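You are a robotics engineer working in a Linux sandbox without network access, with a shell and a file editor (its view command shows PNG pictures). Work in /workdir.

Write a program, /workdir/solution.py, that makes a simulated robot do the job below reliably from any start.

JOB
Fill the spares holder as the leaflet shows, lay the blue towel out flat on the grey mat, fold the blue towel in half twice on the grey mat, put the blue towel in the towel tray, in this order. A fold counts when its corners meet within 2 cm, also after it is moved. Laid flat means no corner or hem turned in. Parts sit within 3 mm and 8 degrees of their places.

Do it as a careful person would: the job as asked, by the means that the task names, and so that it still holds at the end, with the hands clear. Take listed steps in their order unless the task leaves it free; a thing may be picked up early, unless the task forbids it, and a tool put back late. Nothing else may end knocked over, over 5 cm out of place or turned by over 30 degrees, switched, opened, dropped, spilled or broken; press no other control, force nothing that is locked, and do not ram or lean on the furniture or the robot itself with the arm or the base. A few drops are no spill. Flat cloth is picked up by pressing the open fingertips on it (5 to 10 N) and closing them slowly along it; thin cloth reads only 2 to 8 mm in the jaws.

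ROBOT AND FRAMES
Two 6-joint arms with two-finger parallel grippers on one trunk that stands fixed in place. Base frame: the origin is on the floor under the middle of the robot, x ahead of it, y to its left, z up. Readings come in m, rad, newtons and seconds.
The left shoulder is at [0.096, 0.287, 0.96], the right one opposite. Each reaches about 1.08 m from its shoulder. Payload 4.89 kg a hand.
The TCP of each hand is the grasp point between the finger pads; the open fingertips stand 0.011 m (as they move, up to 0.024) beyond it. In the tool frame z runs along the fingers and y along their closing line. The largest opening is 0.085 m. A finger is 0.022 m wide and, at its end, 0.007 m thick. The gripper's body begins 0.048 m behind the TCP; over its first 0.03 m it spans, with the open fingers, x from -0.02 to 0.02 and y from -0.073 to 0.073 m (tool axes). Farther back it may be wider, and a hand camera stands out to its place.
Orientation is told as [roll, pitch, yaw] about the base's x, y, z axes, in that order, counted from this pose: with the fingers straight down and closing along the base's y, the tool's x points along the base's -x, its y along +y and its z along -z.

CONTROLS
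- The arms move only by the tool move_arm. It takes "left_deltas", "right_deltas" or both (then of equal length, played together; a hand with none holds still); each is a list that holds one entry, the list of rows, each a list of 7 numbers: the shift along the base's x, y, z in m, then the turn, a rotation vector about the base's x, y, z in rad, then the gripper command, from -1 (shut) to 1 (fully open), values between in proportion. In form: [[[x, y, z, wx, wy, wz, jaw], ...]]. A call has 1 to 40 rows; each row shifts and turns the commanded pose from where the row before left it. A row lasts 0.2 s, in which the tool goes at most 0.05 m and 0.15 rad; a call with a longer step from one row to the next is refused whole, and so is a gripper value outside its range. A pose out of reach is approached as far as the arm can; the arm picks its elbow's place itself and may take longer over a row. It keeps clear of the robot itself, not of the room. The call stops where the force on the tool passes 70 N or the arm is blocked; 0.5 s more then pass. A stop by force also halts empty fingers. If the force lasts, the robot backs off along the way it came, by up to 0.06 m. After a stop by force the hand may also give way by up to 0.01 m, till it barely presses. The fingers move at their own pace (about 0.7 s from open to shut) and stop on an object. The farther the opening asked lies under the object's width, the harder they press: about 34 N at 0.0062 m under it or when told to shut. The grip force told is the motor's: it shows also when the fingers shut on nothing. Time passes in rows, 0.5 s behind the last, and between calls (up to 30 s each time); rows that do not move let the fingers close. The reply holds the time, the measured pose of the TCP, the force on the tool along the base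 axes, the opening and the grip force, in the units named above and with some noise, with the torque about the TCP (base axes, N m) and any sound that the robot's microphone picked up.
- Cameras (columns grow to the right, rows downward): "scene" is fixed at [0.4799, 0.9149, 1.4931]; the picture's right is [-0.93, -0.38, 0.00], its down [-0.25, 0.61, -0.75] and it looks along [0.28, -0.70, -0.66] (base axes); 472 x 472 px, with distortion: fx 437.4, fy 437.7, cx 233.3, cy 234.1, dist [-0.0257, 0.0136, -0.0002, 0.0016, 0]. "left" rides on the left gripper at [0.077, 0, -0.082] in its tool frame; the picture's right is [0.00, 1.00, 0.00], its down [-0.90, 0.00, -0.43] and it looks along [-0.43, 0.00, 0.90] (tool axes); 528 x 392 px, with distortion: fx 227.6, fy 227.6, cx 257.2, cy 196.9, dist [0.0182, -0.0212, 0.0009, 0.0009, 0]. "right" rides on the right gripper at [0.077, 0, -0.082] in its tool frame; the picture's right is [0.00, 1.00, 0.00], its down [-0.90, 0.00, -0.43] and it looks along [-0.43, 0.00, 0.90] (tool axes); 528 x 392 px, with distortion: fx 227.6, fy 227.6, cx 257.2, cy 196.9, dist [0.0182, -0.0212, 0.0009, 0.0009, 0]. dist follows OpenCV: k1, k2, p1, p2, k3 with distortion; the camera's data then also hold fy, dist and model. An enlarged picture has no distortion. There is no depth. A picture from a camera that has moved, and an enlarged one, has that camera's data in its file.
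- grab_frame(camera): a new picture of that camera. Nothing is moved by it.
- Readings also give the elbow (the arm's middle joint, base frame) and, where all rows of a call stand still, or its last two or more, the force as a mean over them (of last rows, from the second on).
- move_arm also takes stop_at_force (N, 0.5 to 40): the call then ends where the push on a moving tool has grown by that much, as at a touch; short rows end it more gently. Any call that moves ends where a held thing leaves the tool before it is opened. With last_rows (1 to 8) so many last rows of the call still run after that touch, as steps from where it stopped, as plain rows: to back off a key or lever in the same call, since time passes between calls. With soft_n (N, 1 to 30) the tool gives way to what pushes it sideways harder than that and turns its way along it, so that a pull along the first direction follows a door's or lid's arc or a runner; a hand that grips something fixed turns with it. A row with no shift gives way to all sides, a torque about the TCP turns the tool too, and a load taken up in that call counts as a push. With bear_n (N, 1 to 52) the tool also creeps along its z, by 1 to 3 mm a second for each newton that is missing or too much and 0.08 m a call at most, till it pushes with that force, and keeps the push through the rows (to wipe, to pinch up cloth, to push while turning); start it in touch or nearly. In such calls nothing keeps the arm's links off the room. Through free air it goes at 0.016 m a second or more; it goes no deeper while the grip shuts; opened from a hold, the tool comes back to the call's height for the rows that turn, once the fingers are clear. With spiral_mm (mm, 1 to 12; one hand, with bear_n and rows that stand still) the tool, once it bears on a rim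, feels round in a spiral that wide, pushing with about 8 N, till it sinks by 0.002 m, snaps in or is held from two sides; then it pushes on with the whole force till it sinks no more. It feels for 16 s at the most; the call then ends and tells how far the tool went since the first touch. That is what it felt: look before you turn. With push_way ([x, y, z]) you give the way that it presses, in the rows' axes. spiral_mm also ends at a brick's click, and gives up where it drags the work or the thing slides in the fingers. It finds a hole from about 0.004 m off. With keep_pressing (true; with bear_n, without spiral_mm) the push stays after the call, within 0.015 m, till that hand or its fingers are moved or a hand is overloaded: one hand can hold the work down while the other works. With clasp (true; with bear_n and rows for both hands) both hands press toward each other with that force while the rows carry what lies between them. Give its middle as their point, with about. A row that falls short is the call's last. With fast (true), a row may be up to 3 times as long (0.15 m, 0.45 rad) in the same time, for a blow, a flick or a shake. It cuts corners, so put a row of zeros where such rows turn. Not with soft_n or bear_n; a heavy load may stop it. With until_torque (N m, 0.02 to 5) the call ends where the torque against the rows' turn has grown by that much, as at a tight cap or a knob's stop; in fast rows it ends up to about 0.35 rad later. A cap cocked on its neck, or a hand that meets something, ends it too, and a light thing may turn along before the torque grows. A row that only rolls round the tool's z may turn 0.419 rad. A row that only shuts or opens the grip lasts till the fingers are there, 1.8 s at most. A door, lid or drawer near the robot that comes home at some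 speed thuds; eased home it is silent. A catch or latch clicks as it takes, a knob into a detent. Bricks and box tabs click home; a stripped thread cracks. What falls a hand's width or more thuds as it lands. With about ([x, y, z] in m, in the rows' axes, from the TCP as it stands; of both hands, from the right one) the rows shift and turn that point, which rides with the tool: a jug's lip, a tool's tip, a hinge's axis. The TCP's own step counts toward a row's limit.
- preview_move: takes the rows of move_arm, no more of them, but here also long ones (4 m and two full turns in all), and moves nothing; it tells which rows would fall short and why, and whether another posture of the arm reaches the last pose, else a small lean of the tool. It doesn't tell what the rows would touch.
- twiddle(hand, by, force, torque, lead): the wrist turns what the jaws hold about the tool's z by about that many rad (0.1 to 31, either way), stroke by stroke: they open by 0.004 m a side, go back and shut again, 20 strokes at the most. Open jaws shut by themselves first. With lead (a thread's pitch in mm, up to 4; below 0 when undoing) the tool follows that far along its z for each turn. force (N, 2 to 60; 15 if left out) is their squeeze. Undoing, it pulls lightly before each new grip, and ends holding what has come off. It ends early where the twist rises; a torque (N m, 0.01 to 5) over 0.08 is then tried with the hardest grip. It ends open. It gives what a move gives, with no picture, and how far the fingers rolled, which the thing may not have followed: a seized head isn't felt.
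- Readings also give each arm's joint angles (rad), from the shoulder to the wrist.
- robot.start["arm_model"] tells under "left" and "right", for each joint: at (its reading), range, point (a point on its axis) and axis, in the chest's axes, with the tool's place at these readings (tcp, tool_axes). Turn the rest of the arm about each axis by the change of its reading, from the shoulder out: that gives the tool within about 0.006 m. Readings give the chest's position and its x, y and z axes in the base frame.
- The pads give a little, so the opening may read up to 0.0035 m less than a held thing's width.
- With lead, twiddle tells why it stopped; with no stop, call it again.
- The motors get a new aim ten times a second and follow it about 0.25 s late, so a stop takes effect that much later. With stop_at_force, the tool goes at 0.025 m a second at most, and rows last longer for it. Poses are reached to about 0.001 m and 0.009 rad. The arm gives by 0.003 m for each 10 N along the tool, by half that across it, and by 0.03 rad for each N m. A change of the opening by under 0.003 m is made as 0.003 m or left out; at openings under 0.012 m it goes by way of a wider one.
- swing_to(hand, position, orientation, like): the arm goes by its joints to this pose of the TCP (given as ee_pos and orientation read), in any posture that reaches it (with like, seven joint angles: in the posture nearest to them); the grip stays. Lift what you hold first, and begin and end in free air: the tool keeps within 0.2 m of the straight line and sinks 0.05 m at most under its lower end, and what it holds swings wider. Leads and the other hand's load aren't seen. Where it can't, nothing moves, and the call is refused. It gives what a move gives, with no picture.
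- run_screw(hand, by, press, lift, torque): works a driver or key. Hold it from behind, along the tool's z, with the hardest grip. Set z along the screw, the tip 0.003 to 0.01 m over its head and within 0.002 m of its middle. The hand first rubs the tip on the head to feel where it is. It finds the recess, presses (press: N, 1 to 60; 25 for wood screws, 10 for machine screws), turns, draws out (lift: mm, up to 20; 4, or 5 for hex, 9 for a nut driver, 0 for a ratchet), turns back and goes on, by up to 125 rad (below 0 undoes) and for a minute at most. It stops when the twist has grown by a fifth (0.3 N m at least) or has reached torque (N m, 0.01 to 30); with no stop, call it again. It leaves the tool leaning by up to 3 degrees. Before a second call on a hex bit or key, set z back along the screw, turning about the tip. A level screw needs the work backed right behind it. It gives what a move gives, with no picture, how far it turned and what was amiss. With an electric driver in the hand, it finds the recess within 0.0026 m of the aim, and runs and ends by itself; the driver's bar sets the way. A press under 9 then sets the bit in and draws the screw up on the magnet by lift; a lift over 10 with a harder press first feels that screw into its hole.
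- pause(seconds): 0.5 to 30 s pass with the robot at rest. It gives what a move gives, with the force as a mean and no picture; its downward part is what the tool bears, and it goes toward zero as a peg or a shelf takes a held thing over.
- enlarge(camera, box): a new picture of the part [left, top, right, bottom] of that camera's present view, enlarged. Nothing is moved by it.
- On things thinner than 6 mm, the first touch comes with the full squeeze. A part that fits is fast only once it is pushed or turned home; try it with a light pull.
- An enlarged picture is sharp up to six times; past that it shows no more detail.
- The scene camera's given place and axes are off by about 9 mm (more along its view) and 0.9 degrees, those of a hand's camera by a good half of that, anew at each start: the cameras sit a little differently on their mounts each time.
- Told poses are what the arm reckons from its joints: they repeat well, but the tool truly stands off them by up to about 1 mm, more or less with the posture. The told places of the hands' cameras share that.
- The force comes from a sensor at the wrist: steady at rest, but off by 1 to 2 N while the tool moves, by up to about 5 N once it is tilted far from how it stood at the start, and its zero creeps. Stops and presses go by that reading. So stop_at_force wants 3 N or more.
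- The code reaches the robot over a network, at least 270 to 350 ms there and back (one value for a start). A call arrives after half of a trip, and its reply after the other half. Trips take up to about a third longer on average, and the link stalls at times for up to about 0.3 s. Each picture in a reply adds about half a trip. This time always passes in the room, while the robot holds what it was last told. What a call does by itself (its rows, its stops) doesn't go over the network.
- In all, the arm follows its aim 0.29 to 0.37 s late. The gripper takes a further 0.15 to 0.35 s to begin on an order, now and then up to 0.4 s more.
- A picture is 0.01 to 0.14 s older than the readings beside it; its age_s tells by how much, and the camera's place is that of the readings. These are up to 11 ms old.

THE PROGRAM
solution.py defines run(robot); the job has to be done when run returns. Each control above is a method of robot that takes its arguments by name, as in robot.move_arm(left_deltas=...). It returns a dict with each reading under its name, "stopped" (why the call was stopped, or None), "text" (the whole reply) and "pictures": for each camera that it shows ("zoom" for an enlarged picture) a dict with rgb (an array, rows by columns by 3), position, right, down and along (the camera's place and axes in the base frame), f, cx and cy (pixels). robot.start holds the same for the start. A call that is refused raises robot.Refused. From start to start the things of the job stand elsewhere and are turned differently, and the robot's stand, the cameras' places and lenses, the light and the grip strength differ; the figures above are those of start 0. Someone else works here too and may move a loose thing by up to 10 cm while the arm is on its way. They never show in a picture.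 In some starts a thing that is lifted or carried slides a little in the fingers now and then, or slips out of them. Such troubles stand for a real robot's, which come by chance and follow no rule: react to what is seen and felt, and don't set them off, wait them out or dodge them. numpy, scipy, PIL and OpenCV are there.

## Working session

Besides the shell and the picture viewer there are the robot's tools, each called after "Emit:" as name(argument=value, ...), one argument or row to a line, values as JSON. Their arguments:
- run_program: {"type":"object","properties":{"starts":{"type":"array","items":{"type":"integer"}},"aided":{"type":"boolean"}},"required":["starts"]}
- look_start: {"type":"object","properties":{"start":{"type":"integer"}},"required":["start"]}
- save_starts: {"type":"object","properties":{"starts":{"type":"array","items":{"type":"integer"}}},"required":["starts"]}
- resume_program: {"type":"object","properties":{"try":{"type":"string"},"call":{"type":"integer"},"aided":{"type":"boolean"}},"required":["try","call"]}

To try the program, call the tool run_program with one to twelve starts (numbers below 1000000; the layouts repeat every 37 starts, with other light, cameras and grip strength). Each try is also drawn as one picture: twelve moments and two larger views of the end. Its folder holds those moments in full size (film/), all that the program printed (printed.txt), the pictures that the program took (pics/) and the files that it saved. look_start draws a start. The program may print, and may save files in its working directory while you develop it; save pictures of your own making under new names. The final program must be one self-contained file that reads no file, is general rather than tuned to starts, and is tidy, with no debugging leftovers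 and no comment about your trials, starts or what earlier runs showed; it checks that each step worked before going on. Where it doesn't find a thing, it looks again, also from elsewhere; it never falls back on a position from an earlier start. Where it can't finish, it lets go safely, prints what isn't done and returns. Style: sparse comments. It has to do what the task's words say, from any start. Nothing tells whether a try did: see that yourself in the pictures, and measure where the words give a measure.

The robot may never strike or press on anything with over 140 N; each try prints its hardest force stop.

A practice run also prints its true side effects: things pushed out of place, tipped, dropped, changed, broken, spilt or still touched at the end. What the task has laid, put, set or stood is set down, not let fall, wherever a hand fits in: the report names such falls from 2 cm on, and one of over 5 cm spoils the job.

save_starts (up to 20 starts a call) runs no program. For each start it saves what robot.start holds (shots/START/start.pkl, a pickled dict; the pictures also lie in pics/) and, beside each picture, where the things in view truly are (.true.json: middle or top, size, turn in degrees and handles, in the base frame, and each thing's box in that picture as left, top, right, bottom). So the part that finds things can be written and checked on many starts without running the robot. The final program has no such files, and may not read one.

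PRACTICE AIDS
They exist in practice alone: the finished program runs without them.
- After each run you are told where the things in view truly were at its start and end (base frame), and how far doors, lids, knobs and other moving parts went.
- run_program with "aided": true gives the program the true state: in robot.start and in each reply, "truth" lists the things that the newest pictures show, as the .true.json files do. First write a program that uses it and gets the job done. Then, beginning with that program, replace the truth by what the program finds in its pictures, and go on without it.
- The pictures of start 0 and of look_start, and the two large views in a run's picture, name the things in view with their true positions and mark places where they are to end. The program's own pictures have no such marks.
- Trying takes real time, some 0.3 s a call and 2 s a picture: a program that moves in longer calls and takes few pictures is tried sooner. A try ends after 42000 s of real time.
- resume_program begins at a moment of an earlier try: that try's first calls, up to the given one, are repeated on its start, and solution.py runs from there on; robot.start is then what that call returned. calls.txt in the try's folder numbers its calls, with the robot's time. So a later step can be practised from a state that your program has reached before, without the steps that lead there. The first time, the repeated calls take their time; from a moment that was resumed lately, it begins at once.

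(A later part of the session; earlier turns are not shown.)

```bash
cd /workdir && sed -n 1,290p src/40_cloth.py
```

```text
TOWEL = (0.275, 0.313)
FIRM, HELD = 0.0012, 0.0002
PINCH = 0.036
OVERHANG = 0.017


def blueness(rgb):
    f = cv2.GaussianBlur(rgb.astype(np.float32), (0, 0), 0.7)
    return (f[..., 2] - 0.5 * (f[..., 0] + f[..., 1])) / (f.mean(-1) + 12)


class Shape:
    """The towel's outline on the table."""

    def __init__(self, image, grid):
        self.image, self.grid = image, grid
        blue = blueness(image)
        strong = cv2.morphologyEx((blue > 0.3).astype(np.uint8), cv2.MORPH_OPEN, np.ones((5, 5)))
        labels, count = ndimage.label(strong)
        if not count:
            raise Trouble("no towel in view")
        core = labels == 1 + np.argmax(np.bincount(labels.ravel())[1:])
        rim = ndimage.binary_dilation(core, iterations=6)
        around = ndimage.binary_dilation(rim, iterations=6) & ~rim
        level = 0.55 * np.median(blue[around]) + 0.45 * np.median(blue[core])
        mask = ((blue > level) & rim | core).astype(np.uint8)
        contour = max(cv2.findContours(mask, cv2.RETR_EXTERNAL, cv2.CHAIN_APPROX_NONE)[0], key=cv2.contourArea)
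        self.mask = cv2.drawContours(np.zeros_like(mask), [contour], -1, 1, -1)
        self.outline = grid.place(contour[:, 0])
        self.share = self.mask.sum() * grid.cell ** 2 / np.prod(TOWEL)
        self.middle = grid.place(np.array(ndimage.center_of_mass(self.mask))[::-1])

    def tip(self, way, near=None, within=0.04):
        points = self.outline
        if near is not None:
            points = points[np.linalg.norm(points - near, axis=1) < within]
        return points[points @ way > (points @ way).max() - 0.0008].mean(0) if len(points) else None

    def nearest(self, point):
        return self.outline[np.argmin(np.linalg.norm(self.outline - point, axis=1))]

    def inward(self, point, radius=0.045):
        cells = self.grid.place(np.argwhere(self.mask)[:, ::-1])
        return unit(cells[np.linalg.norm(cells - point, axis=1) < radius].mean(0) - point)

    def hems(self):
        """Straight stretches of the outline, each as (start, end), the cloth lying on its left."""
        points = self.outline
        if cv2.contourArea(points.astype(np.float32), True) < 0:
            points = points[::-1]
        nodes = cv2.approxPolyDP(points.astype(np.float32), 0.007, True)[:, 0].astype(float)
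        return list(zip(nodes, np.roll(nodes, -1, 0)))

    def corners(self):
        """Square corners with straight sides: (place, way inward)."""
        found = []
        hems = self.hems()
        for (a, b), (_, c) in zip(hems, hems[1:] + hems[:1]):
            bend = wrap(bearing(c - b) - bearing(b - a))
            if abs(bend - np.pi / 2) < 0.4 and min(distance(a, b), distance(b, c)) > 0.035:
                way = unit(unit(a - b) + unit(c - b))
                found.append((self.tip(-way, b, 0.02), way))
        return found

    def size(self):
        return np.sort(cv2.minAreaRect(self.outline.astype(np.float32) * 1000)[1]) / 1000

    def quad(self):
        """The outline's tips toward the corners of the rectangle round it, anticlockwise."""
        box = cv2.boxPoints(cv2.minAreaRect(self.outline.astype(np.float32) * 1000)) / 1000
        box = box[np.argsort([bearing(b - box.mean(0)) for b in box])]
        ways = [unit(unit(box[k] - box[k - 1]) + unit(box[k] - box[(k + 1) % 4])) for k in range(4)]
        return np.array([self.tip(way) for way in ways])

    def named(self, quad=None):
        """The four tips by (near or far, hand)."""
        quad = self.quad() if quad is None else quad
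        first = np.argmax(quad @ [1, 1])
        keys = (("far", "left"), ("near", "left"), ("near", "right"), ("far", "right"))
        return dict(zip(keys, np.roll(quad, -first, 0)))

    def hem_crossings(self):
        """Where the hems would meet at each tip of the quad."""
        quad, crossings = self.quad(), []
        for k, tip in enumerate(quad):
            normals, offsets = [], []
            for way in (unit(quad[k - 1] - tip), unit(quad[(k + 1) % 4] - tip)):
                along, aside = np.array([way, across(way)]) @ (self.outline - tip).T
                points = np.vstack([tip, tip + 0.1 * way, self.outline[(abs(along - 0.075) < 0.05) & (abs(aside) < 0.04)]])
                line = cv2.fitLine(np.float32(points * 1000), cv2.DIST_L1, 0, 0.01, 0.01).ravel()
                normals.append(across(line))
                offsets.append(across(line) @ line[2:] / 1000)
            crossings.append(np.linalg.lstsq(normals, offsets, rcond=None)[0])
        return np.array(crossings)

    def shortfalls(self):
        """By how much the worst side and the worst tip fall short of a flat towel's."""
        ideal = self.hem_crossings()
        sides = np.linalg.norm(ideal - np.roll(ideal, 1, 0), axis=1)
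        wanted = np.tile(TOWEL if sides[::2].sum() < sides[1::2].sum() else TOWEL[::-1], 2)
        return (wanted - sides).max(), max((tip - p) @ unit(ideal.mean(0) - p) for tip, p in zip(self.quad(), ideal))

    def is_flat(self):
        side, tip = self.shortfalls()
        return self.share > 0.97 and side < 0.011 and tip < 0.012


class TowelWork:
    """Ways of looking at the towel and of handling it."""

    def __init__(self, arms, bench):
        self.arms, self.bench = arms, bench
        self.mat, self.mat_z, self.table_z = bench.mat, bench.mat_z, bench.table_z
        self.grid = Grid(self.mat + [0.02, -0.17], np.array([0.29, 0.5]), 0.001)
        self.lane = float(np.clip(-0.3 * self.mat[1] - 0.005, -0.02, 0.01))
        self.holding, self.tray = set(), None

    def note(self, *a):
        pass

    def touching(self, hand, xy, z, yaw, width, lean=(0.0, 0.0)):
        """Fingertips at xy and z, leaning only so that both fingers stay level."""
        way = heading(yaw) * np.sign(heading(yaw) @ self.arms.outward(hand, xy))
        p = self.arms.tips(hand, xy, z, yaw, lean, width, way)
        if np.hypot(*p[4:]) > 0.75:
            raise Trouble(f"the {hand} hand can't reach the towel")
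        return p

    def level_yaw(self, hand, xy, yaw, width):
        """The yaw next to the wanted one at which the hand can touch down at xy."""
        radial = bearing(self.arms.outward(hand, xy))
        for turn in (0, 0.25, 0.5, 0.8, 1.6):
            tried = yaw + np.clip(wrap(radial - yaw, np.pi), -turn, turn)
            try:
                if np.hypot(*self.touching(hand, xy, self.mat_z, tried, width)[4:]) < 0.62:
                    break
            except Trouble:
                pass
        return tried

    def look_from(self, hand, offset, lean=0.25):
        arms, other = self.arms, OTHER[hand]
        leg = {hand: arms.tips(hand, self.mat + offset, self.table_z + 0.32, 0, (lean, 0)), hand + "_width": FULL_OPEN}
        if other not in self.holding:
            leg[other] = self.bench.aside(other)
        arms.move(leg)
        return arms.look(hand)

    def survey(self, hand="right", y=-0.1, x=-0.14):
        """Look at the towel from above with an empty hand."""
        for offset in ((x, y), (-0.16, -0.35 * (hand == "right")), (-0.16, 0.1)):
            try:
                shape = Shape(self.look_from(hand, offset).plan(self.grid, self.mat_z + 0.002), self.grid)
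            except Trouble:
                continue
            if shape.share > 0.1:
                self.note("survey", shape)
                return shape
        raise Trouble("the towel was not found")

    def close_up(self, hand, xy, pixels=130):
        """The towel's outline round a place under the hand, or None."""
        grid = Grid(xy, 0.06, 0.0005)
        view = self.arms.look_at(hand, np.append(xy, self.mat_z), pixels)
        try:
            return Shape(view.plan(grid, self.bench.floor(xy) + 0.002), grid)
        except Trouble:
            return None

    def look_at_tips(self, edges):
        """Hover over tips of the cloth, each given with its way inward and a yaw, and find them exactly."""
        arms = self.arms
        arms.move({**{h: arms.tips(h, tip + 0.01 * into, self.mat_z + 0.11, yaw) for h, (tip, into, yaw) in edges.items()},
                   **{h + "_width": 0.07 for h in edges}})
        found = {}
        for h, (tip, into, yaw) in edges.items():
            shape = self.close_up(h, tip)
            exact = shape and shape.tip(-into, tip, 0.028)
            if exact is None or abs((exact - tip) @ into) > 0.02:
                raise Trouble("the towel is no longer where it lay")
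            self.note("tip", h, exact, (exact - tip) * 1000)
            found[h] = (exact, into, yaw)
        return found

    def close_on(self, spots, width, creep):
        """Press the open fingertips down and close them; the hand moves by creep as they do."""
        arms = self.arms
        arms.move({**{h: arms.above(h, p, 0.05) for h, p in spots.items()}, **{h + "_width": width for h in spots}, "rows": 2})
        beside_mat = any(abs(fingertips(p)[1] - self.mat[1]) > MAT / 2 for p in spots.values())
        arms.move({h: shifted(p, -0.003 * p[4:], 0.003) for h, p in spots.items()}, **({"stop_at_force": 6} if beside_mat else {}))
        arms.move({**{h: arms.aim[h] for h in spots}, "rows": 5}, bear_n=6)
        most = {h: shifted(arms.aim[h], creep[h] * (width - 0.013) / 2) for h in spots}
        shut = {h: shifted(most[h], creep[h] * 0.005) for h in spots}
        arms.move({**most, **{h + "_width": 0.013 for h in spots}, "gently": True, "rows": 4},
                  {**shut, **{h + "_width": 0.0 for h in spots}}, bear_n=6)
        arms.move({**{h: raised(arms.aim[h], 0.018) for h in spots}, "step": 0.009})
        self.holding |= {h for h in spots if arms.width(h) >= FIRM}
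        self.note("grip", width, [(h, arms.width(h), round(float(np.hypot(*spots[h][4:])), 2)) for h in spots])

    def pinch(self, grips):
        """Pinch up a ridge at each place, along its yaw."""
        for width in (PINCH + 0.006, PINCH + 0.016):
            spots = {h: self.touching(h, xy, self.mat_z, yaw, width) for h, (xy, yaw) in grips.items() if h not in self.holding}
            if spots:
                self.close_on(spots, width, {h: np.zeros(2) for h in spots})
        if set(grips) - self.holding:
            raise Trouble("the towel would not be pinched")

    def gather(self, edges, depth, width, tilt=0.0):
        """One finger holds the cloth down at this depth from its edge; the other sweeps toward it.

        edges gives each hand the edge's point, the way inward and the yaw.
        """
        spots, creep = {}, {}
        for h, (edge, into, yaw) in edges.items():
            yaw = self.level_yaw(h, edge, yaw, width)
            creep[h] = across(heading(yaw)) * np.sign(across(heading(yaw)) @ into)
            middle = edge + into * depth - creep[h] * width / 2
            spots[h] = self.touching(h, middle, float(self.bench.floor(edge)), yaw, width, creep[h] * tilt)
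        self.close_on(spots, width, creep)

    def nip(self, edges):
        """Pinch up a ridge just inside each tip, which spares the tip."""
        for width in (PINCH - 0.004, PINCH + 0.006, PINCH + 0.015):
            wanted = {h: edge for h, edge in edges.items() if h not in self.holding}
            if wanted:
                self.gather(self.look_at_tips(wanted), width + 0.012, width)
        if set(edges) - self.holding:
            raise Trouble("a tip of the towel would not be picked up")

    def take_tip(self, hand, tip, into):
        radial = bearing(self.arms.outward(hand, tip))
        self.nip({hand: (tip, into, radial + np.clip(wrap(bearing(into) + SIDE[hand] * np.pi / 2 - radial), -2.7, 2.7))})

    def carry(self, *legs):
        stopped = self.arms.move(*legs)
        lost = {h for h in self.holding if self.arms.width(h) < HELD}
        self.holding -= lost
        if lost or stopped:
            raise Trouble(f"the towel slipped from the {lost.pop()} hand" if lost else stopped)

    def let_go(self, *hands, away=(0, 0)):
        arms = self.arms
        arms.move({h + "_width": 0.035 for h in hands})
        arms.move({h: shifted(arms.aim[h], np.multiply(away, 0.3), 0.03) for h in hands}, {h: arms.above(h, shifted(arms.aim[h], away), 0.09) for h in hands})
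        self.holding -= set(hands)

    def spread(self, ways, width=PINCH):
        """Press down and open, which draws the pinched ridge flat; each hand moves its way as it opens."""
        arms = self.arms
        spots = {h: fingertips(arms.aim[h])[:2] - 0.008 * way for h, way in ways.items()}
        arms.move({**{h: self.touching(h, xy, self.bench.floor(xy) + 0.004, arms.aim[h][3], 0.0) for h, xy in spots.items()}, "step": 0.007})
        arms.move({**{h: arms.aim[h] for h in ways}, "rows": 6}, bear_n=6)

        def opened(w, more=0.0):
            sink = tip_length(w) - tip_length(0)
            return {**{h: shifted(arms.aim[h], way * (w / 2 + more), sink) for h, way in ways.items()}, **{h + "_width": w for h in ways}}

        arms.move(opened(0.013), {**opened(width + 0.005), "gently": True, "rows": 5}, {**opened(width + 0.005, 0.008), "rows": 3}, bear_n=6)
        arms.move({**{h: raised(arms.aim[h], 0.015) for h in ways}, "step": 0.008}, {h: arms.above(h, arms.aim[h], 0.08) for h in ways})
        self.holding -= set(ways)

    def wipe_out(self, ways, depth, z):
        """Open, tip the held edge outward with the inner finger and pat it down on height z."""
        arms = self.arms
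        ends = {h: fingertips(arms.aim[h])[:2] + way * (depth + 0.004) for h, way in ways.items()}

        def at(dz):
            return {h: arms.tips(h, ends[h], z + dz, lean=arms.aim[h][4:], width=0.016) for h in ways}

        arms.move({h + "_width": 0.016 for h in ways})
        arms.move({**at(0.005), "step": 0.012}, {**at(0), "rows": 2}, {**at(0.07), "step": 0.035})
        self.holding -= set(ways)

    def drag(self, strokes):
        """Press the closed fingertips on the cloth and slide it from one place to another."""
        arms = self.arms
        spots = {}
        for h, (start, end) in strokes.items():
            lean = max((arms.tips(h, xy, self.mat_z)[4:] for xy in (start, end)), key=np.linalg.norm)
            spots[h] = arms.tips(h, start, self.bench.floor(start) + 0.004, 0.0, lean)
        arms.move({**{h: arms.above(h, p, 0.04) for h, p in spots.items()}, **{h + "_width": 0.0 for h in spots}, "rows": 4}, spots)
        arms.move({**spots, "rows": 7}, {**{h: shifted(spots[h], b - a) for h, (a, b) in strokes.items()}, "step": 0.007}, bear_n=5.5)
        arms.move({h: arms.above(h, arms.aim[h], 0.06) for h in spots})

    def iron(self, strokes, length=0.072):
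        """One finger holds the cloth down while the other strokes it outward, up to a place; each stroke is that place and its way."""
        arms, spots, ways = self.arms, {}, {}
```

```bash
cd /workdir && sed -n 290,545p src/40_cloth.py; cat src/dev.py exp/e28.py exp/e29.py exp/which.py build.sh
```

```text
        arms, spots, ways = self.arms, {}, {}
        for h, (end, way) in strokes.items():
            yaw = self.level_yaw(h, end, wrap(bearing(way) + SIDE[h] * np.pi / 2), length)
            ways[h] = across(heading(yaw)) * np.sign(across(heading(yaw)) @ way)
            lean = self.touching(h, end, self.mat_z, yaw, 0.0)[4:]
            spots[h] = self.touching(h, end - ways[h] * length, self.mat_z + 0.004, yaw, 0.013, lean)
        arms.move({**{h: arms.above(h, p, 0.04) for h, p in spots.items()}, **{h + "_width": 0.013 for h in spots}, "rows": 3}, spots)
        arms.move({**spots, "rows": 5}, bear_n=5)
        sink = tip_length(length + 0.007) - tip_length(0.013)
        arms.move({**{h: shifted(arms.aim[h], way * (length - 0.006) / 2, sink) for h, way in ways.items()},
                   **{h + "_width": length + 0.007 for h in spots}, "gently": True, "rows": 9}, bear_n=5)
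        arms.move({**{h: raised(arms.aim[h], 0.015) for h in spots}, "step": 0.008}, {h: arms.above(h, arms.aim[h], 0.07) for h in spots})

    def clamp(self, places, toe_in=0.0):
        """Take what overhangs the table's edge by its faces, each hand lying nearly level at its y."""
        arms = self.arms

        def level(hand, lean, back, width, dz=0.0):
            p = pose((self.bench.edge, places[hand]), self.table_z + 0.002 + dz, -SIDE[hand] * (np.pi / 2 + toe_in), lean * heading(-SIDE[hand] * toe_in))
            axes = axes_of(p)
            p[1:3] -= axes[1:, 2] * tip_length(0)
            p[0] -= back + axes[0, 2] * tip_length(width) + abs(axes[0, 0]) * 0.011 - abs(axes[0, 1]) * width / 2
            return p

        leans = {h: next((k for k in np.arange(1.45, 1, -0.02) if arms.spare_bend(h, level(h, k, 0.04, 0.056)) > 0.05), 1.0) for h in places}

        def at(back, width, dz=0.0):
            return {**{h: level(h, k, back, width, dz) for h, k in leans.items()}, **{h + "_width": width for h in places}}

        self.carry(at(0.04, 0.056, 0.1), at(0.04, 0.056), {**at(0.004, 0.056), "step": 0.013})
        if arms.move({**at(0.005, 0.013), "gently": True, "rows": 7}):
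            arms.move({**at(0.005, 0.013), "rows": 2})
        felt = arms.move({**at(-0.006, 0.013), "step": 0.001}, stop_at_force=3)
        beyond = min(arms.aim[h][0] - at(0, 0.013)[h][0] for h in places)
        arms.move({**at(0.002 - beyond, 0.013), "rows": 2}, {h + "_width": 0.0 for h in places})
        self.note("grip", "clamp", bool(felt), beyond, [(h, arms.width(h), round(float(leans[h]), 2)) for h in places])
        self.bench.edge += beyond if felt else 0
        self.holding |= {h for h in places if arms.width(h) > HELD}
        if set(places) - self.holding:
            raise Trouble("the overhanging corners would not be picked up")

    def set_down(self):
        """Whatever the hands may still hold is drawn out on the mat and let go."""
        arms = self.arms
        shut = [h for h in HANDS if arms.opening[h] < 0.012]
        laden = any(h in self.holding or arms.aim[h][2] > self.mat_z + 0.06 for h in shut)
        arms.move({h: raised(arms.aim[h], max(0.0, self.mat_z + 0.08 - fingertips(arms.aim[h])[2])) for h in HANDS})
        for h in set(HANDS) - set(shut):
            arms.move({h: self.bench.aside(h)})
        if laden:
            y = {h: self.mat[1] + (SIDE[h] * 0.12 if len(shut) == 2 else -0.02) for h in shut}
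            arms.move({h: arms.tips(h, (self.mat[0] + 0.03, y[h]), fingertips(arms.aim[h])[2], 0) for h in shut})
            arms.move({h: arms.tips(h, (self.mat[0] - 0.14, y[h]), self.mat_z + 0.018, 0) for h in shut})
        if shut:
            self.let_go(*shut)

    def recover(self, trouble):
        print(f"Starting over, because {trouble}.")
        self.note("trouble", str(trouble))
        try:
            self.set_down()
        except Trouble:
            self.let_go(*HANDS)

    def diagonals(self, corners, end):
        other = "near" if end == "far" else "far"
        return {h: unit(unit(corners[other, h] - corners[end, h]) + unit(corners[end, OTHER[h]] - corners[end, h])) for h in HANDS}

    def lay(self, goals, way, run, drop, leans=None, low=0.022):
        """Glide the hanging towel this way onto the mat, its lower hem trailing, till the fingertips are at their goals."""
        def at(back, height, step=0.03):
            return {**{h: self.arms.tips(h, xy - way * back, self.mat_z + height, lean=leans[h] if leans else (0, 0)) for h, xy in goals.items()}, "step": step}

        self.carry(at(run, drop + 0.02), {**at(run, drop + 0.02), "rows": 3}, at(run - 0.07, drop - 0.035, 0.02),
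                   at(0.04, low + 0.018), at(0, low, 0.015))


class Spreading(TowelWork):
    """Lays the towel out flat on the mat."""

    def trail(self):
        """Let the towel hang from the right hand and draw it out along the table."""
        arms, top = self.arms, 0.455
        here = arms.aim["right"][:2]

        def at(x, y, height):
            return {"right": arms.tips("right", self.mat + [x, y], self.table_z + height, 0.0), "step": 0.04}

        self.carry({"right": arms.tips("right", ((here[0] + self.mat[0] - 0.09) / 2, here[1]), self.table_z + 0.28)},
                   at(-0.08, -0.1, top), at(-0.05, 0.08, top), {**at(-0.05, 0.08, top), "rows": 3}, at(-0.05, 0.0, top - 0.06),
                   at(-0.07, -0.18, 0.24), at(-0.1, -0.38, 0.05), at(-0.1, -0.42, 0.012))

    def span(self):
        return distance(*(fingertips(self.arms.aim[h])[:2] for h in HANDS))

    def pair(self, middle, height, span, yaws):
        """Both hands side by side at this span round a middle, which is told from the mat's."""
        return {h: self.arms.tips(h, self.mat + middle + [0, SIDE[h] * span / 2], self.mat_z + height, yaw) for h, yaw in zip(HANDS, yaws)}

    def hang(self, middle, height, span, most, wanted, yaws=(0, 0), step=0.008):
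        """Lift the towel and draw the hands apart until it pulls with the wanted force; returns their span."""
        arms = self.arms

        def pull_at(span):
            poses = self.pair(middle, height, span, yaws)
            self.carry(poses, {**poses, "rows": 2})
            return (arms.force("right")[1] - arms.force("left")[1]) / 2

        self.carry({h: arms.above(h, arms.aim[h], 0.1) for h in HANDS}, self.pair(middle, height, min(span, self.span()), yaws))
        slack = pull_at(span)
        while span < most:
            span += step
            pull = pull_at(span) - slack
            if pull > 0.8:
                span += (wanted - pull) / 500
                break
        self.note("span", span, pull)
        return span

    def comb(self, span, yaws, depth, low):
        """Lower the hanging towel in front of the table and draw it over the edge, which combs its lower hem out."""
        end = np.array([depth - MAT / 2 + 0.022 - low / 2, self.lane])
        run = self.mat[0] + end[0] - self.bench.edge + 0.055
        path = ((1, 1.15, 0.04), (1, 0.58, 0.04), (0.8, 0.35, 0.02), (0.43, 0.15, 0.02), (0.17, 0.06, 0.02), (0, 0, 0.02))
        self.carry(*({**self.pair(end - [run * back, 0], low + depth * height, span, yaws), "step": step} for back, height, step in path))

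    def awkwardness(self, hand, xy):
        """How far a place lies beyond easy reach, toward the table's edge or toward the holder."""
        return max(0, distance(xy, self.arms.root[hand][:2]) - 0.97, self.bench.edge + 0.005 - xy[0], xy[1] - self.mat[1] - 0.17)

    def near_tray(self, shape):
        return self.tray is not None and (np.abs(shape.outline - self.tray) < TRAY / 2).all(1).any()

    def out_of_tray(self, shape):
        """Pinch the towel well away from the tray's rim and draw it out onto the table."""
        cells = shape.grid.place(np.argwhere(shape.mask)[:, ::-1])
        from_hem = ndimage.distance_transform_edt(shape.mask)[shape.mask > 0] * shape.grid.cell
        from_rim = np.abs((np.abs(cells - self.tray) - TRAY / 2).max(1))
        xy = cells[np.argmax(np.minimum(from_hem, 0.03) + np.minimum(from_rim, 0.06) - 0.1 * cells[:, 0])]
        self.pinch({"right": (xy, 0.0)})
        self.trail()
        self.spread({"right": np.array([0, -1.0])})

    def open_out(self, shape):
        """From a heap to nearly flat: find a corner, then the diagonal, then take the top layer's corner."""
        arms = self.arms
        tips = [tip for tip, _ in shape.corners() if not self.awkwardness("right", tip)] or shape.outline
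        tip = max(tips, key=lambda p: distance(p, shape.middle) - 3 * self.awkwardness("right", p))
        for least in (0.335, 0.32, 0.31, 0.3):
            arms.move({"left": self.bench.aside("left")})
            self.take_tip("right", tip, shape.inward(tip))
            self.trail()
            shape = self.survey("left", 0.0)
            held = fingertips(arms.aim["right"])[:2]
            tip = shape.outline[np.argmax(np.linalg.norm(shape.outline - held, axis=1))]
            length = distance(tip, held)
            self.note("length", length)
            if length > least:
                break
            self.spread({"right": np.array([0, -1.0])})
        else:
            raise Trouble("no corner of the towel was found")
        self.take_tip("left", tip, shape.inward(tip))
        span = self.hang((-0.1, -0.02), 0.24, min(length - 0.06, 0.315), 0.385, 0.6)
        self.lay({h: self.mat + [0.06, SIDE[h] * span / 2 - 0.02] for h in HANDS}, np.array([1.0, 0]), 0.23, 0.21)
        self.spread({"left": np.array([0, 1.0])})
        self.take_peak(self.survey("left", 0.05))
        yaws = (-np.pi / 4, -3 * np.pi / 4)
        span = np.clip(self.span() - 0.012, 0.18, 0.22)
        self.note("apart", self.span())
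        self.comb(self.hang((-0.1, self.lane), 0.35, span, 0.3, 1.0, yaws), yaws, 0.27, 0.012)
        self.wipe_out({h: unit([1, SIDE[h]]) for h in HANDS}, 0.026, self.mat_z + 0.002)

    def take_peak(self, shape):
        """The towel lies doubled along its diagonal: pinch where its two free corners overlap, which takes the upper one."""
        nearest = shape.outline[:, 0].min()
        band = shape.outline[shape.outline[:, 0] < nearest + 0.03, 1]
        overlap = np.array([max(nearest - 0.03 + np.ptp(band) / 2, nearest - 0.004), (band.min() + band.max()) / 2])
        for width, least in ((PINCH + 0.006, 0.002), (PINCH + 0.016, FIRM)):
            self.holding.discard("left")
            self.gather({"left": (overlap, np.array([1.0, 0]), -np.pi / 2)}, width + 0.016, width, 0.04)
            if self.arms.width("left") >= least:
                return
        raise Trouble("the top layer would not be pinched")

    def slide_to_edge(self, shape):
        """Slide the towel till its near corners overhang the table's edge; returns their y."""
        for least in (0.009, 0.007, 0.004, 0.002):
            tips, corners = shape.named(), shape.named(shape.hem_crossings())
            near = {h: tips["near", h] for h in HANDS}
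            overhangs = [self.bench.edge - shape.tip(np.array([-1.0, 0]), xy, 0.035)[0] for xy in near.values()]
            self.note("overhang", [round(v * 1000) for v in overhangs])
            if min(overhangs) > least:
                return {h: xy[1] + np.clip(corners["near", h][1] - xy[1], -0.008, 0.008) for h, xy in near.items()}
            if least > 0.002:
                hem = near["left"] - near["right"]
                inward, half = -across(unit(hem)), np.linalg.norm(hem) / 2
                self.drag({h: (xy + 0.052 * inward - SIDE[h] * 0.025 * unit(hem),
                               np.array([self.bench.edge - OVERHANG + 0.046, self.mat[1] + self.lane + SIDE[h] * (half - 0.023)])) for h, xy in near.items()})
                shape = self.survey(x=-0.22)
        raise Trouble("the towel would not slide to the table's edge")

    def turn_over(self, shape, low=0.04):
        """Take the near corners by their faces, comb the far hem out and lay the towel on its other side."""
        arms = self.arms
        self.clamp({h: y - SIDE[h] * 0.018 for h, y in self.slide_to_edge(shape).items()}, 0.2)
        yaws = (-np.pi / 2, np.pi / 2)
        self.carry({h: arms.tips(h, fingertips(arms.aim[h])[:2] + [0.01, 0], self.mat_z + 0.035, yaw, (0.3, 0)) for h, yaw in zip(HANDS, yaws)})
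        span = self.hang((self.bench.edge - self.mat[0], self.lane), 0.35, self.span() - 0.004, 0.3, 1.0, yaws, 0.005)
        self.comb(span, yaws, TOWEL[int(span < 0.268)] - OVERHANG + 0.004, low)
        arms.move({h + "_width": 0.014 for h in HANDS})
        self.holding.clear()
        ends = {h: fingertips(arms.aim[h])[:2] + [0.02 + low / 2, 0] for h in HANDS}
        arms.move({**{h: arms.tips(h, ends[h], self.mat_z + 0.6 * low) for h in HANDS}, "step": 0.01}, {h: arms.tips(h, ends[h], self.mat_z + 0.1) for h in HANDS})

    def on_mat(self, shape):
        return np.abs(shape.outline - self.mat).max() < MAT / 2 + 0.002

    def smooth_near_corners(self, shape):
        """Iron out the near corners that fall short; returns the towel's shape after that."""
        tips, corners = shape.named(), shape.named(shape.hem_crossings())
        strokes = {h: (corners["near", h], -way) for h, way in self.diagonals(corners, "near").items()
                   if (tips["near", h] - corners["near", h]) @ way > 0.008 and corners["near", h][0] > self.bench.edge + 0.015}
        if not strokes:
            return shape
        self.iron(strokes)
        self.note("ironed", list(strokes))
        return self.survey()

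    def lay_flat(self):
        """Returns the towel's shape once it lies flat on the mat."""
        turns, combed = 0, False
        for _ in range(14):
            try:
                shape = self.survey()
                if combed and shape.is_flat() and self.on_mat(shape):
                    return shape
                corners, combed = shape.named(shape.hem_crossings()), False
                hem = corners["near", "left"] - corners["near", "right"]
                if self.near_tray(shape):
                    self.out_of_tray(shape)
                elif shape.share < 0.7 or turns > 3 or np.linalg.norm(hem) < TOWEL[0] - 0.02 or abs(hem[0]) > 0.6 * hem[1]:
                    turns = 0
                    self.open_out(shape)
                else:
                    turns += 1
                    self.turn_over(self.smooth_near_corners(shape))
                    combed = True
                    self.note("turned")
            except Trouble as trouble:
                self.recover(trouble)
        return None


import time, pickle, json
class Spy:
    def __init__(s, robot):
        s._r = robot; s.start = robot.start; s.Refused = robot.Refused; s.n = 0; s.t0 = time.time()
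        s.f = open('log.txt', 'w'); s.truth = robot.start.get('truth', [])
    def log(s, *a):
        print(*a, file=s.f); s.f.flush()
    def thing(s, name):
        for t in s.truth:
            if t['name'] == name: return t
    def __getattr__(s, name):
        fn = getattr(s._r, name)
        def call(**kw):
            s.n += 1
            try: r = fn(**kw)
            except s.Refused as e:
                s.log(s.n, name, 'REFUSED', e); raise
            s.truth = r.get('truth', s.truth)
            msg = f"{s.n} {name} wall {time.time()-s.t0:.0f}"
            if 't' in r:
                msg += f" t {r['t']}"
                for h in ('left', 'right'):
                    if h + '_deltas' in kw or name == 'pause':
                        msg += f" | {h[0]} {r[h+'_ee_pos']} F {r[h+'_ft_force']} w {r[h+'_gripper_width']}"
                msg += ' ' + str({k: v for k, v in kw.items() if 'deltas' not in k} or '')
                extra = [l for l in r['text'].split('\n') if not l.startswith(('t:', 'left_', 'right_', 'chest', 'left joints', 'right joints'))]
                if r['stopped']: msg += ' STOP ' + r['stopped'][:200]
                elif extra: msg += ' TEXT ' + ' / '.join(extra)[:200]
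            t = s.thing('blue towel')
            if t and 'truth' in r and r.get('pictures'): msg += f" towel {t['own_corners']} open {t['lies_open']} top {t['top_z']}"
            s.log(msg)
            for cam, p in r.get('pictures', {}).items():
                pickle.dump(dict(p, truth=r.get('truth')), open(f'p{s.n:03d}_{kw.get("camera")}_{cam}.pkl', 'wb'))
            return r
        return call
def dump(name, img, marks=(), grid=None):
    img = np.ascontiguousarray(img).copy()
    if img.ndim == 2: img = np.dstack([img.astype(np.uint8) * 255] * 3)
    for k, m in enumerate(marks):
        c = tuple(int(v) for v in (grid.pixel(m) if grid else m))
        cv2.circle(img, c, 4, (255, 0, 0), 1); cv2.putText(img, str(k), (c[0] + 5, c[1]), 0, 0.45, (255, 255, 0))
    cv2.imwrite(f'd_{name}.png', img[..., ::-1])
def dev_note(self, kind, *a):
    r = self.arms.robot
    t = r.thing('blue towel')
    if kind == 'survey':
        s = a[0]; q = s.quad(); img = s.image.copy()
        cv2.polylines(img, [np.int32([s.grid.pixel(h[0]) for h in s.hems()])], True, (0, 255, 0), 1)
        c0 = int(np.clip(s.grid.pixel(s.middle)[0] - 260, 0, img.shape[1] - 520))
        for k, m in enumerate(t['own_corners'] if t else []):
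            c = tuple(np.int32(s.grid.pixel(m))); cv2.circle(img, c, 4, (255, 0, 0), 1); cv2.putText(img, str(k), (c[0] + 5, c[1]), 0, 0.5, (255, 255, 0))
        dump(f'{r.n:03d}', img[80:, c0:c0 + 520])
        msg = f'# survey {r.n} share {s.share:.3f} truth {t and t["lies_open"]}'
        if s.share > 0.8:
            ideal = s.hem_crossings(); k = np.argmax(ideal @ [1, 1]); ideal = np.roll(ideal, -k, 0)
            for p, tip in zip(ideal, np.roll(q, -k, 0)):
                c = min(np.array(t['own_corners']), key=lambda c: distance(c[:2], p)) if t else np.array([*p, 0.744])
                msg += ' | %.0f/%.0f z%.0f' % ((tip - p) @ unit(ideal.mean(0) - p) * 1000, distance(c[:2], p) * 1000, (c[2] - .744) * 1000)
            msg += f' {np.round(np.linalg.norm(ideal - np.roll(ideal, 1, 0), axis=1) * 1000).astype(int)} skew {(distance(*ideal[::2]) - distance(*ideal[1::2])) * 1000:.0f} mid {np.round((q.mean(0) - self.mat) * 1000).astype(int)} {"FLAT" * bool(s.is_flat())}'
        r.log(msg)
    elif kind == 'peek':
        for h in a[0]: self.arms.look_at(h, fingertips(self.arms.aim[h]) - [0, 0, 0.01], 130)
    elif kind == 'stage':
        self.arms.look_at('left', fingertips(self.arms.aim['left']) - [0, 0, 0.01], 130); t = r.thing('blue towel')
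        c = np.array(t['own_corners']) if t else np.zeros((4, 3)); c = c[np.argsort(-c[:, 1])] if a[0] in ('hung',) else c
        if a[0] == 'hung': self.order = np.argsort(-np.array(t['own_corners'])[:, 1]) if t else range(4)
        else: c = c[getattr(self, 'order', np.arange(4))]
        M = np.array([[.707, -.707, 0], [.707, .707, 0], [0, 0, 1]])
        r.log('# stage', a[0], r.n, *[np.round(M @ d * 1000).astype(int) for d in ((c[0] - c[1], c[2] - c[3]) if a[0] in ('hung', 'laid', 'opened', 'fold1') else c - [*c[:2, :2].mean(0), self.mat_z])])
    elif kind == 'result':
        c = np.array(t['own_corners']) if t else np.zeros((4, 3)); ref = a[1]
        r.log('# result', a[0], r.n, 'gaps', sorted(int(round(distance(p, q) * 1000)) for p, q in itertools.combinations(c, 2)), [np.round((p - [*min(ref, key=lambda x: distance(x, p[:2])), self.mat_z]) * 1000).astype(int).tolist() for p in c])
    else:
        extra = []
        if kind == 'tip' and t: extra = ['true', np.round(min((np.array(c)[:2] - a[1] for c in t['own_corners']), key=np.linalg.norm) * 1000)]
        if kind == 'tray' and r.thing('towel tray'): extra = ['true', np.round((np.array(r.thing('towel tray').get('top', r.thing('towel tray').get('centre')))[:2] - a[0]) * 1000)]
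        r.log('#', kind, r.n, *[np.round(v, 4 if np.max(np.abs(v)) < 1.3 else 1) if isinstance(v, (float, np.floating, np.ndarray)) else v for v in a], *extra)
TowelWork.note = dev_note
def log_bench(B):
    A = B.arms
    A.robot.log('# mounts', {h: np.round(m, 5).tolist() for h, m in A.mount.items()}, 'grey', {h: g.tolist() for h, g in B.grey.items()}, 'mat', B.mat.tolist())
def resume(robot, run):
    import re
    spy = Spy(robot); st = dict(robot.start)
    if 'chest position' not in st or 'left_gripper_width' not in st:
        st.update(robot.pause(seconds=0.5))
    st.setdefault('arm_model', {'left': {'point': [[0.06, 0.42, 0]]}, 'right': {'point': [[0.06, -0.42, 0]]}})
    spy.start = st
    mounts, grey, mat = [eval(x) for x in re.match(r'# mounts (.*) grey (.*) mat (.*)', run).groups()]
    A = Arms(spy); A.mount = {h: np.array(m) for h, m in mounts.items()}
    B = Bench.__new__(Bench); B.arms = A; B.set_height(0.74); B.mat = np.array(mat); B.grey = grey; B.edge = mat[0] - 0.225
    return A, B
NAMES = {'wide torch cup': 'wide cup', 'gas lens': 'gas lens', 'small torch cup': 'small cup', 'torch back cap': 'back cap'}
def parts_note(self, kind, *a):
    r = self.arms.robot; T = [t for t in r.truth if t['name'] in NAMES]
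    def err(name, xy):
        d = [np.array(t['centre'][:2]) - xy[:2] for t in T if NAMES[t['name']] == name]
        return np.round(min(d, key=np.linalg.norm) * 1000, 1).tolist() if d else None
    if kind == 'parts':
        r.log('# parts', r.n, [(p.kind.name[0], round(float(p.score), 2), 'up' if p.axis[2] > .5 else 'LYING', (lambda e: e if e is None or np.hypot(*e) > 4 else '')(err(p.kind.name, middle_of(p)))) for p in a[0]], np.round(self.middle - self.bench.mat, 4), np.round(self.turn, 4))
    else:
        r.log('#', kind, r.n, *[np.round(v, 4 if abs(np.max(v)) < 1 else 2) if isinstance(v, (float, np.floating, np.ndarray)) else v for v in a], *(['err', err(a[0], a[1])] if kind == 'pick' else []))
HolderWork.note = parts_note
_run, _init, _stow = run, Bench.__init__, Folding.fold_and_stow
def _logged(self, arms): _init(self, arms); log_bench(self)
def _twice(self):
    for k in range(2):
        undone = _stow(self, 2); self.note('cycle', undone)
    return undone
Bench.__init__, Folding.fold_and_stow = _logged, _twice
def run(robot): _run(Spy(robot))
_run, _init, _stow, _first = run, Bench.__init__, Folding.fold_and_stow, Folding.first_fold
def _logged(self, arms): _init(self, arms); log_bench(self)
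Bench.__init__ = _logged
def run(robot):
    k = [3, 7, 8, 10, 11, 20, 22, 23, 24, 21, 2, 6].index(which(robot))
    inset, slide = (0.022, 0.032)[k % 2], (0.055, 0.028)[k // 2 % 2]
    Folding.first_fold = lambda self, shape: _first(self, shape, 0.02, inset, slide)
    Folding.fold_and_stow = lambda self: _stow(self, 1)
    robot = Spy(robot); robot.log('# variant', inset, slide); _run(robot)
def which(robot):
    st = robot.start
    return {58785520: 0, 68535540: 1, 53186903: 2, 63956615: 3, 60516146: 4, 61395431: 5, 68675489: 6, 52286013: 7, 67845263: 8, 69296733: 9, 54106864: 10, 65305335: 11, 54126465: 12, 60126070: 13, 56866174: 14, 54785473: 15, 36735453: 16, 54135524: 17, 60905342: 18, 59056079: 19, 56775142: 20, 62595450: 21, 61665994: 22, 67397226: 23, 63146639: 24, 54015910: 25, 58236363: 26, 55585792: 27, 66565884: 28, 58846232: 29, 59175317: 30, 63415546: 31, 35335572: 32, 37936737: 33, 59007042: 34, 67286249: 35, 61286290: 36}.get(int(round(st['left_ee_pos'][0]*1e4))*10000+int(round(st['right_ee_pos'][0]*1e4)), -1)
#!/bin/bash
cat src/[1-9]0_*.py src/dev.py "$@" > solution.py; python3 -c "import solution"; date
```

```bash
cd /workdir; for s in 3 8 11 22 24 2 10 21; do echo == $s; grep -hE "^# (result fold2|result tray|centre|tray|gap)" runs/033_$s/log.txt | cut -c1-220; done; ls runs | tail -15; ls runs/033_8 | head -20
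```

```text
== 3
== 8
== 11
== 22
== 24
== 2
== 10
== 21
032_start24
032_start8
032_start9
033_start10
033_start11
033_start2
033_start20
033_start21
033_start22
033_start23
033_start24
033_start3
033_start6
033_start7
033_start8grep: runs/033_3/log.txt: No such file or directory
grep: runs/033_8/log.txt: No such file or directory
grep: runs/033_11/log.txt: No such file or directory
grep: runs/033_22/log.txt: No such file or directory
grep: runs/033_24/log.txt: No such file or directory
grep: runs/033_2/log.txt: No such file or directory
grep: runs/033_10/log.txt: No such file or directory
grep: runs/033_21/log.txt: No such file or directory
ls: cannot access 'runs/033_8': No such file or directory
```

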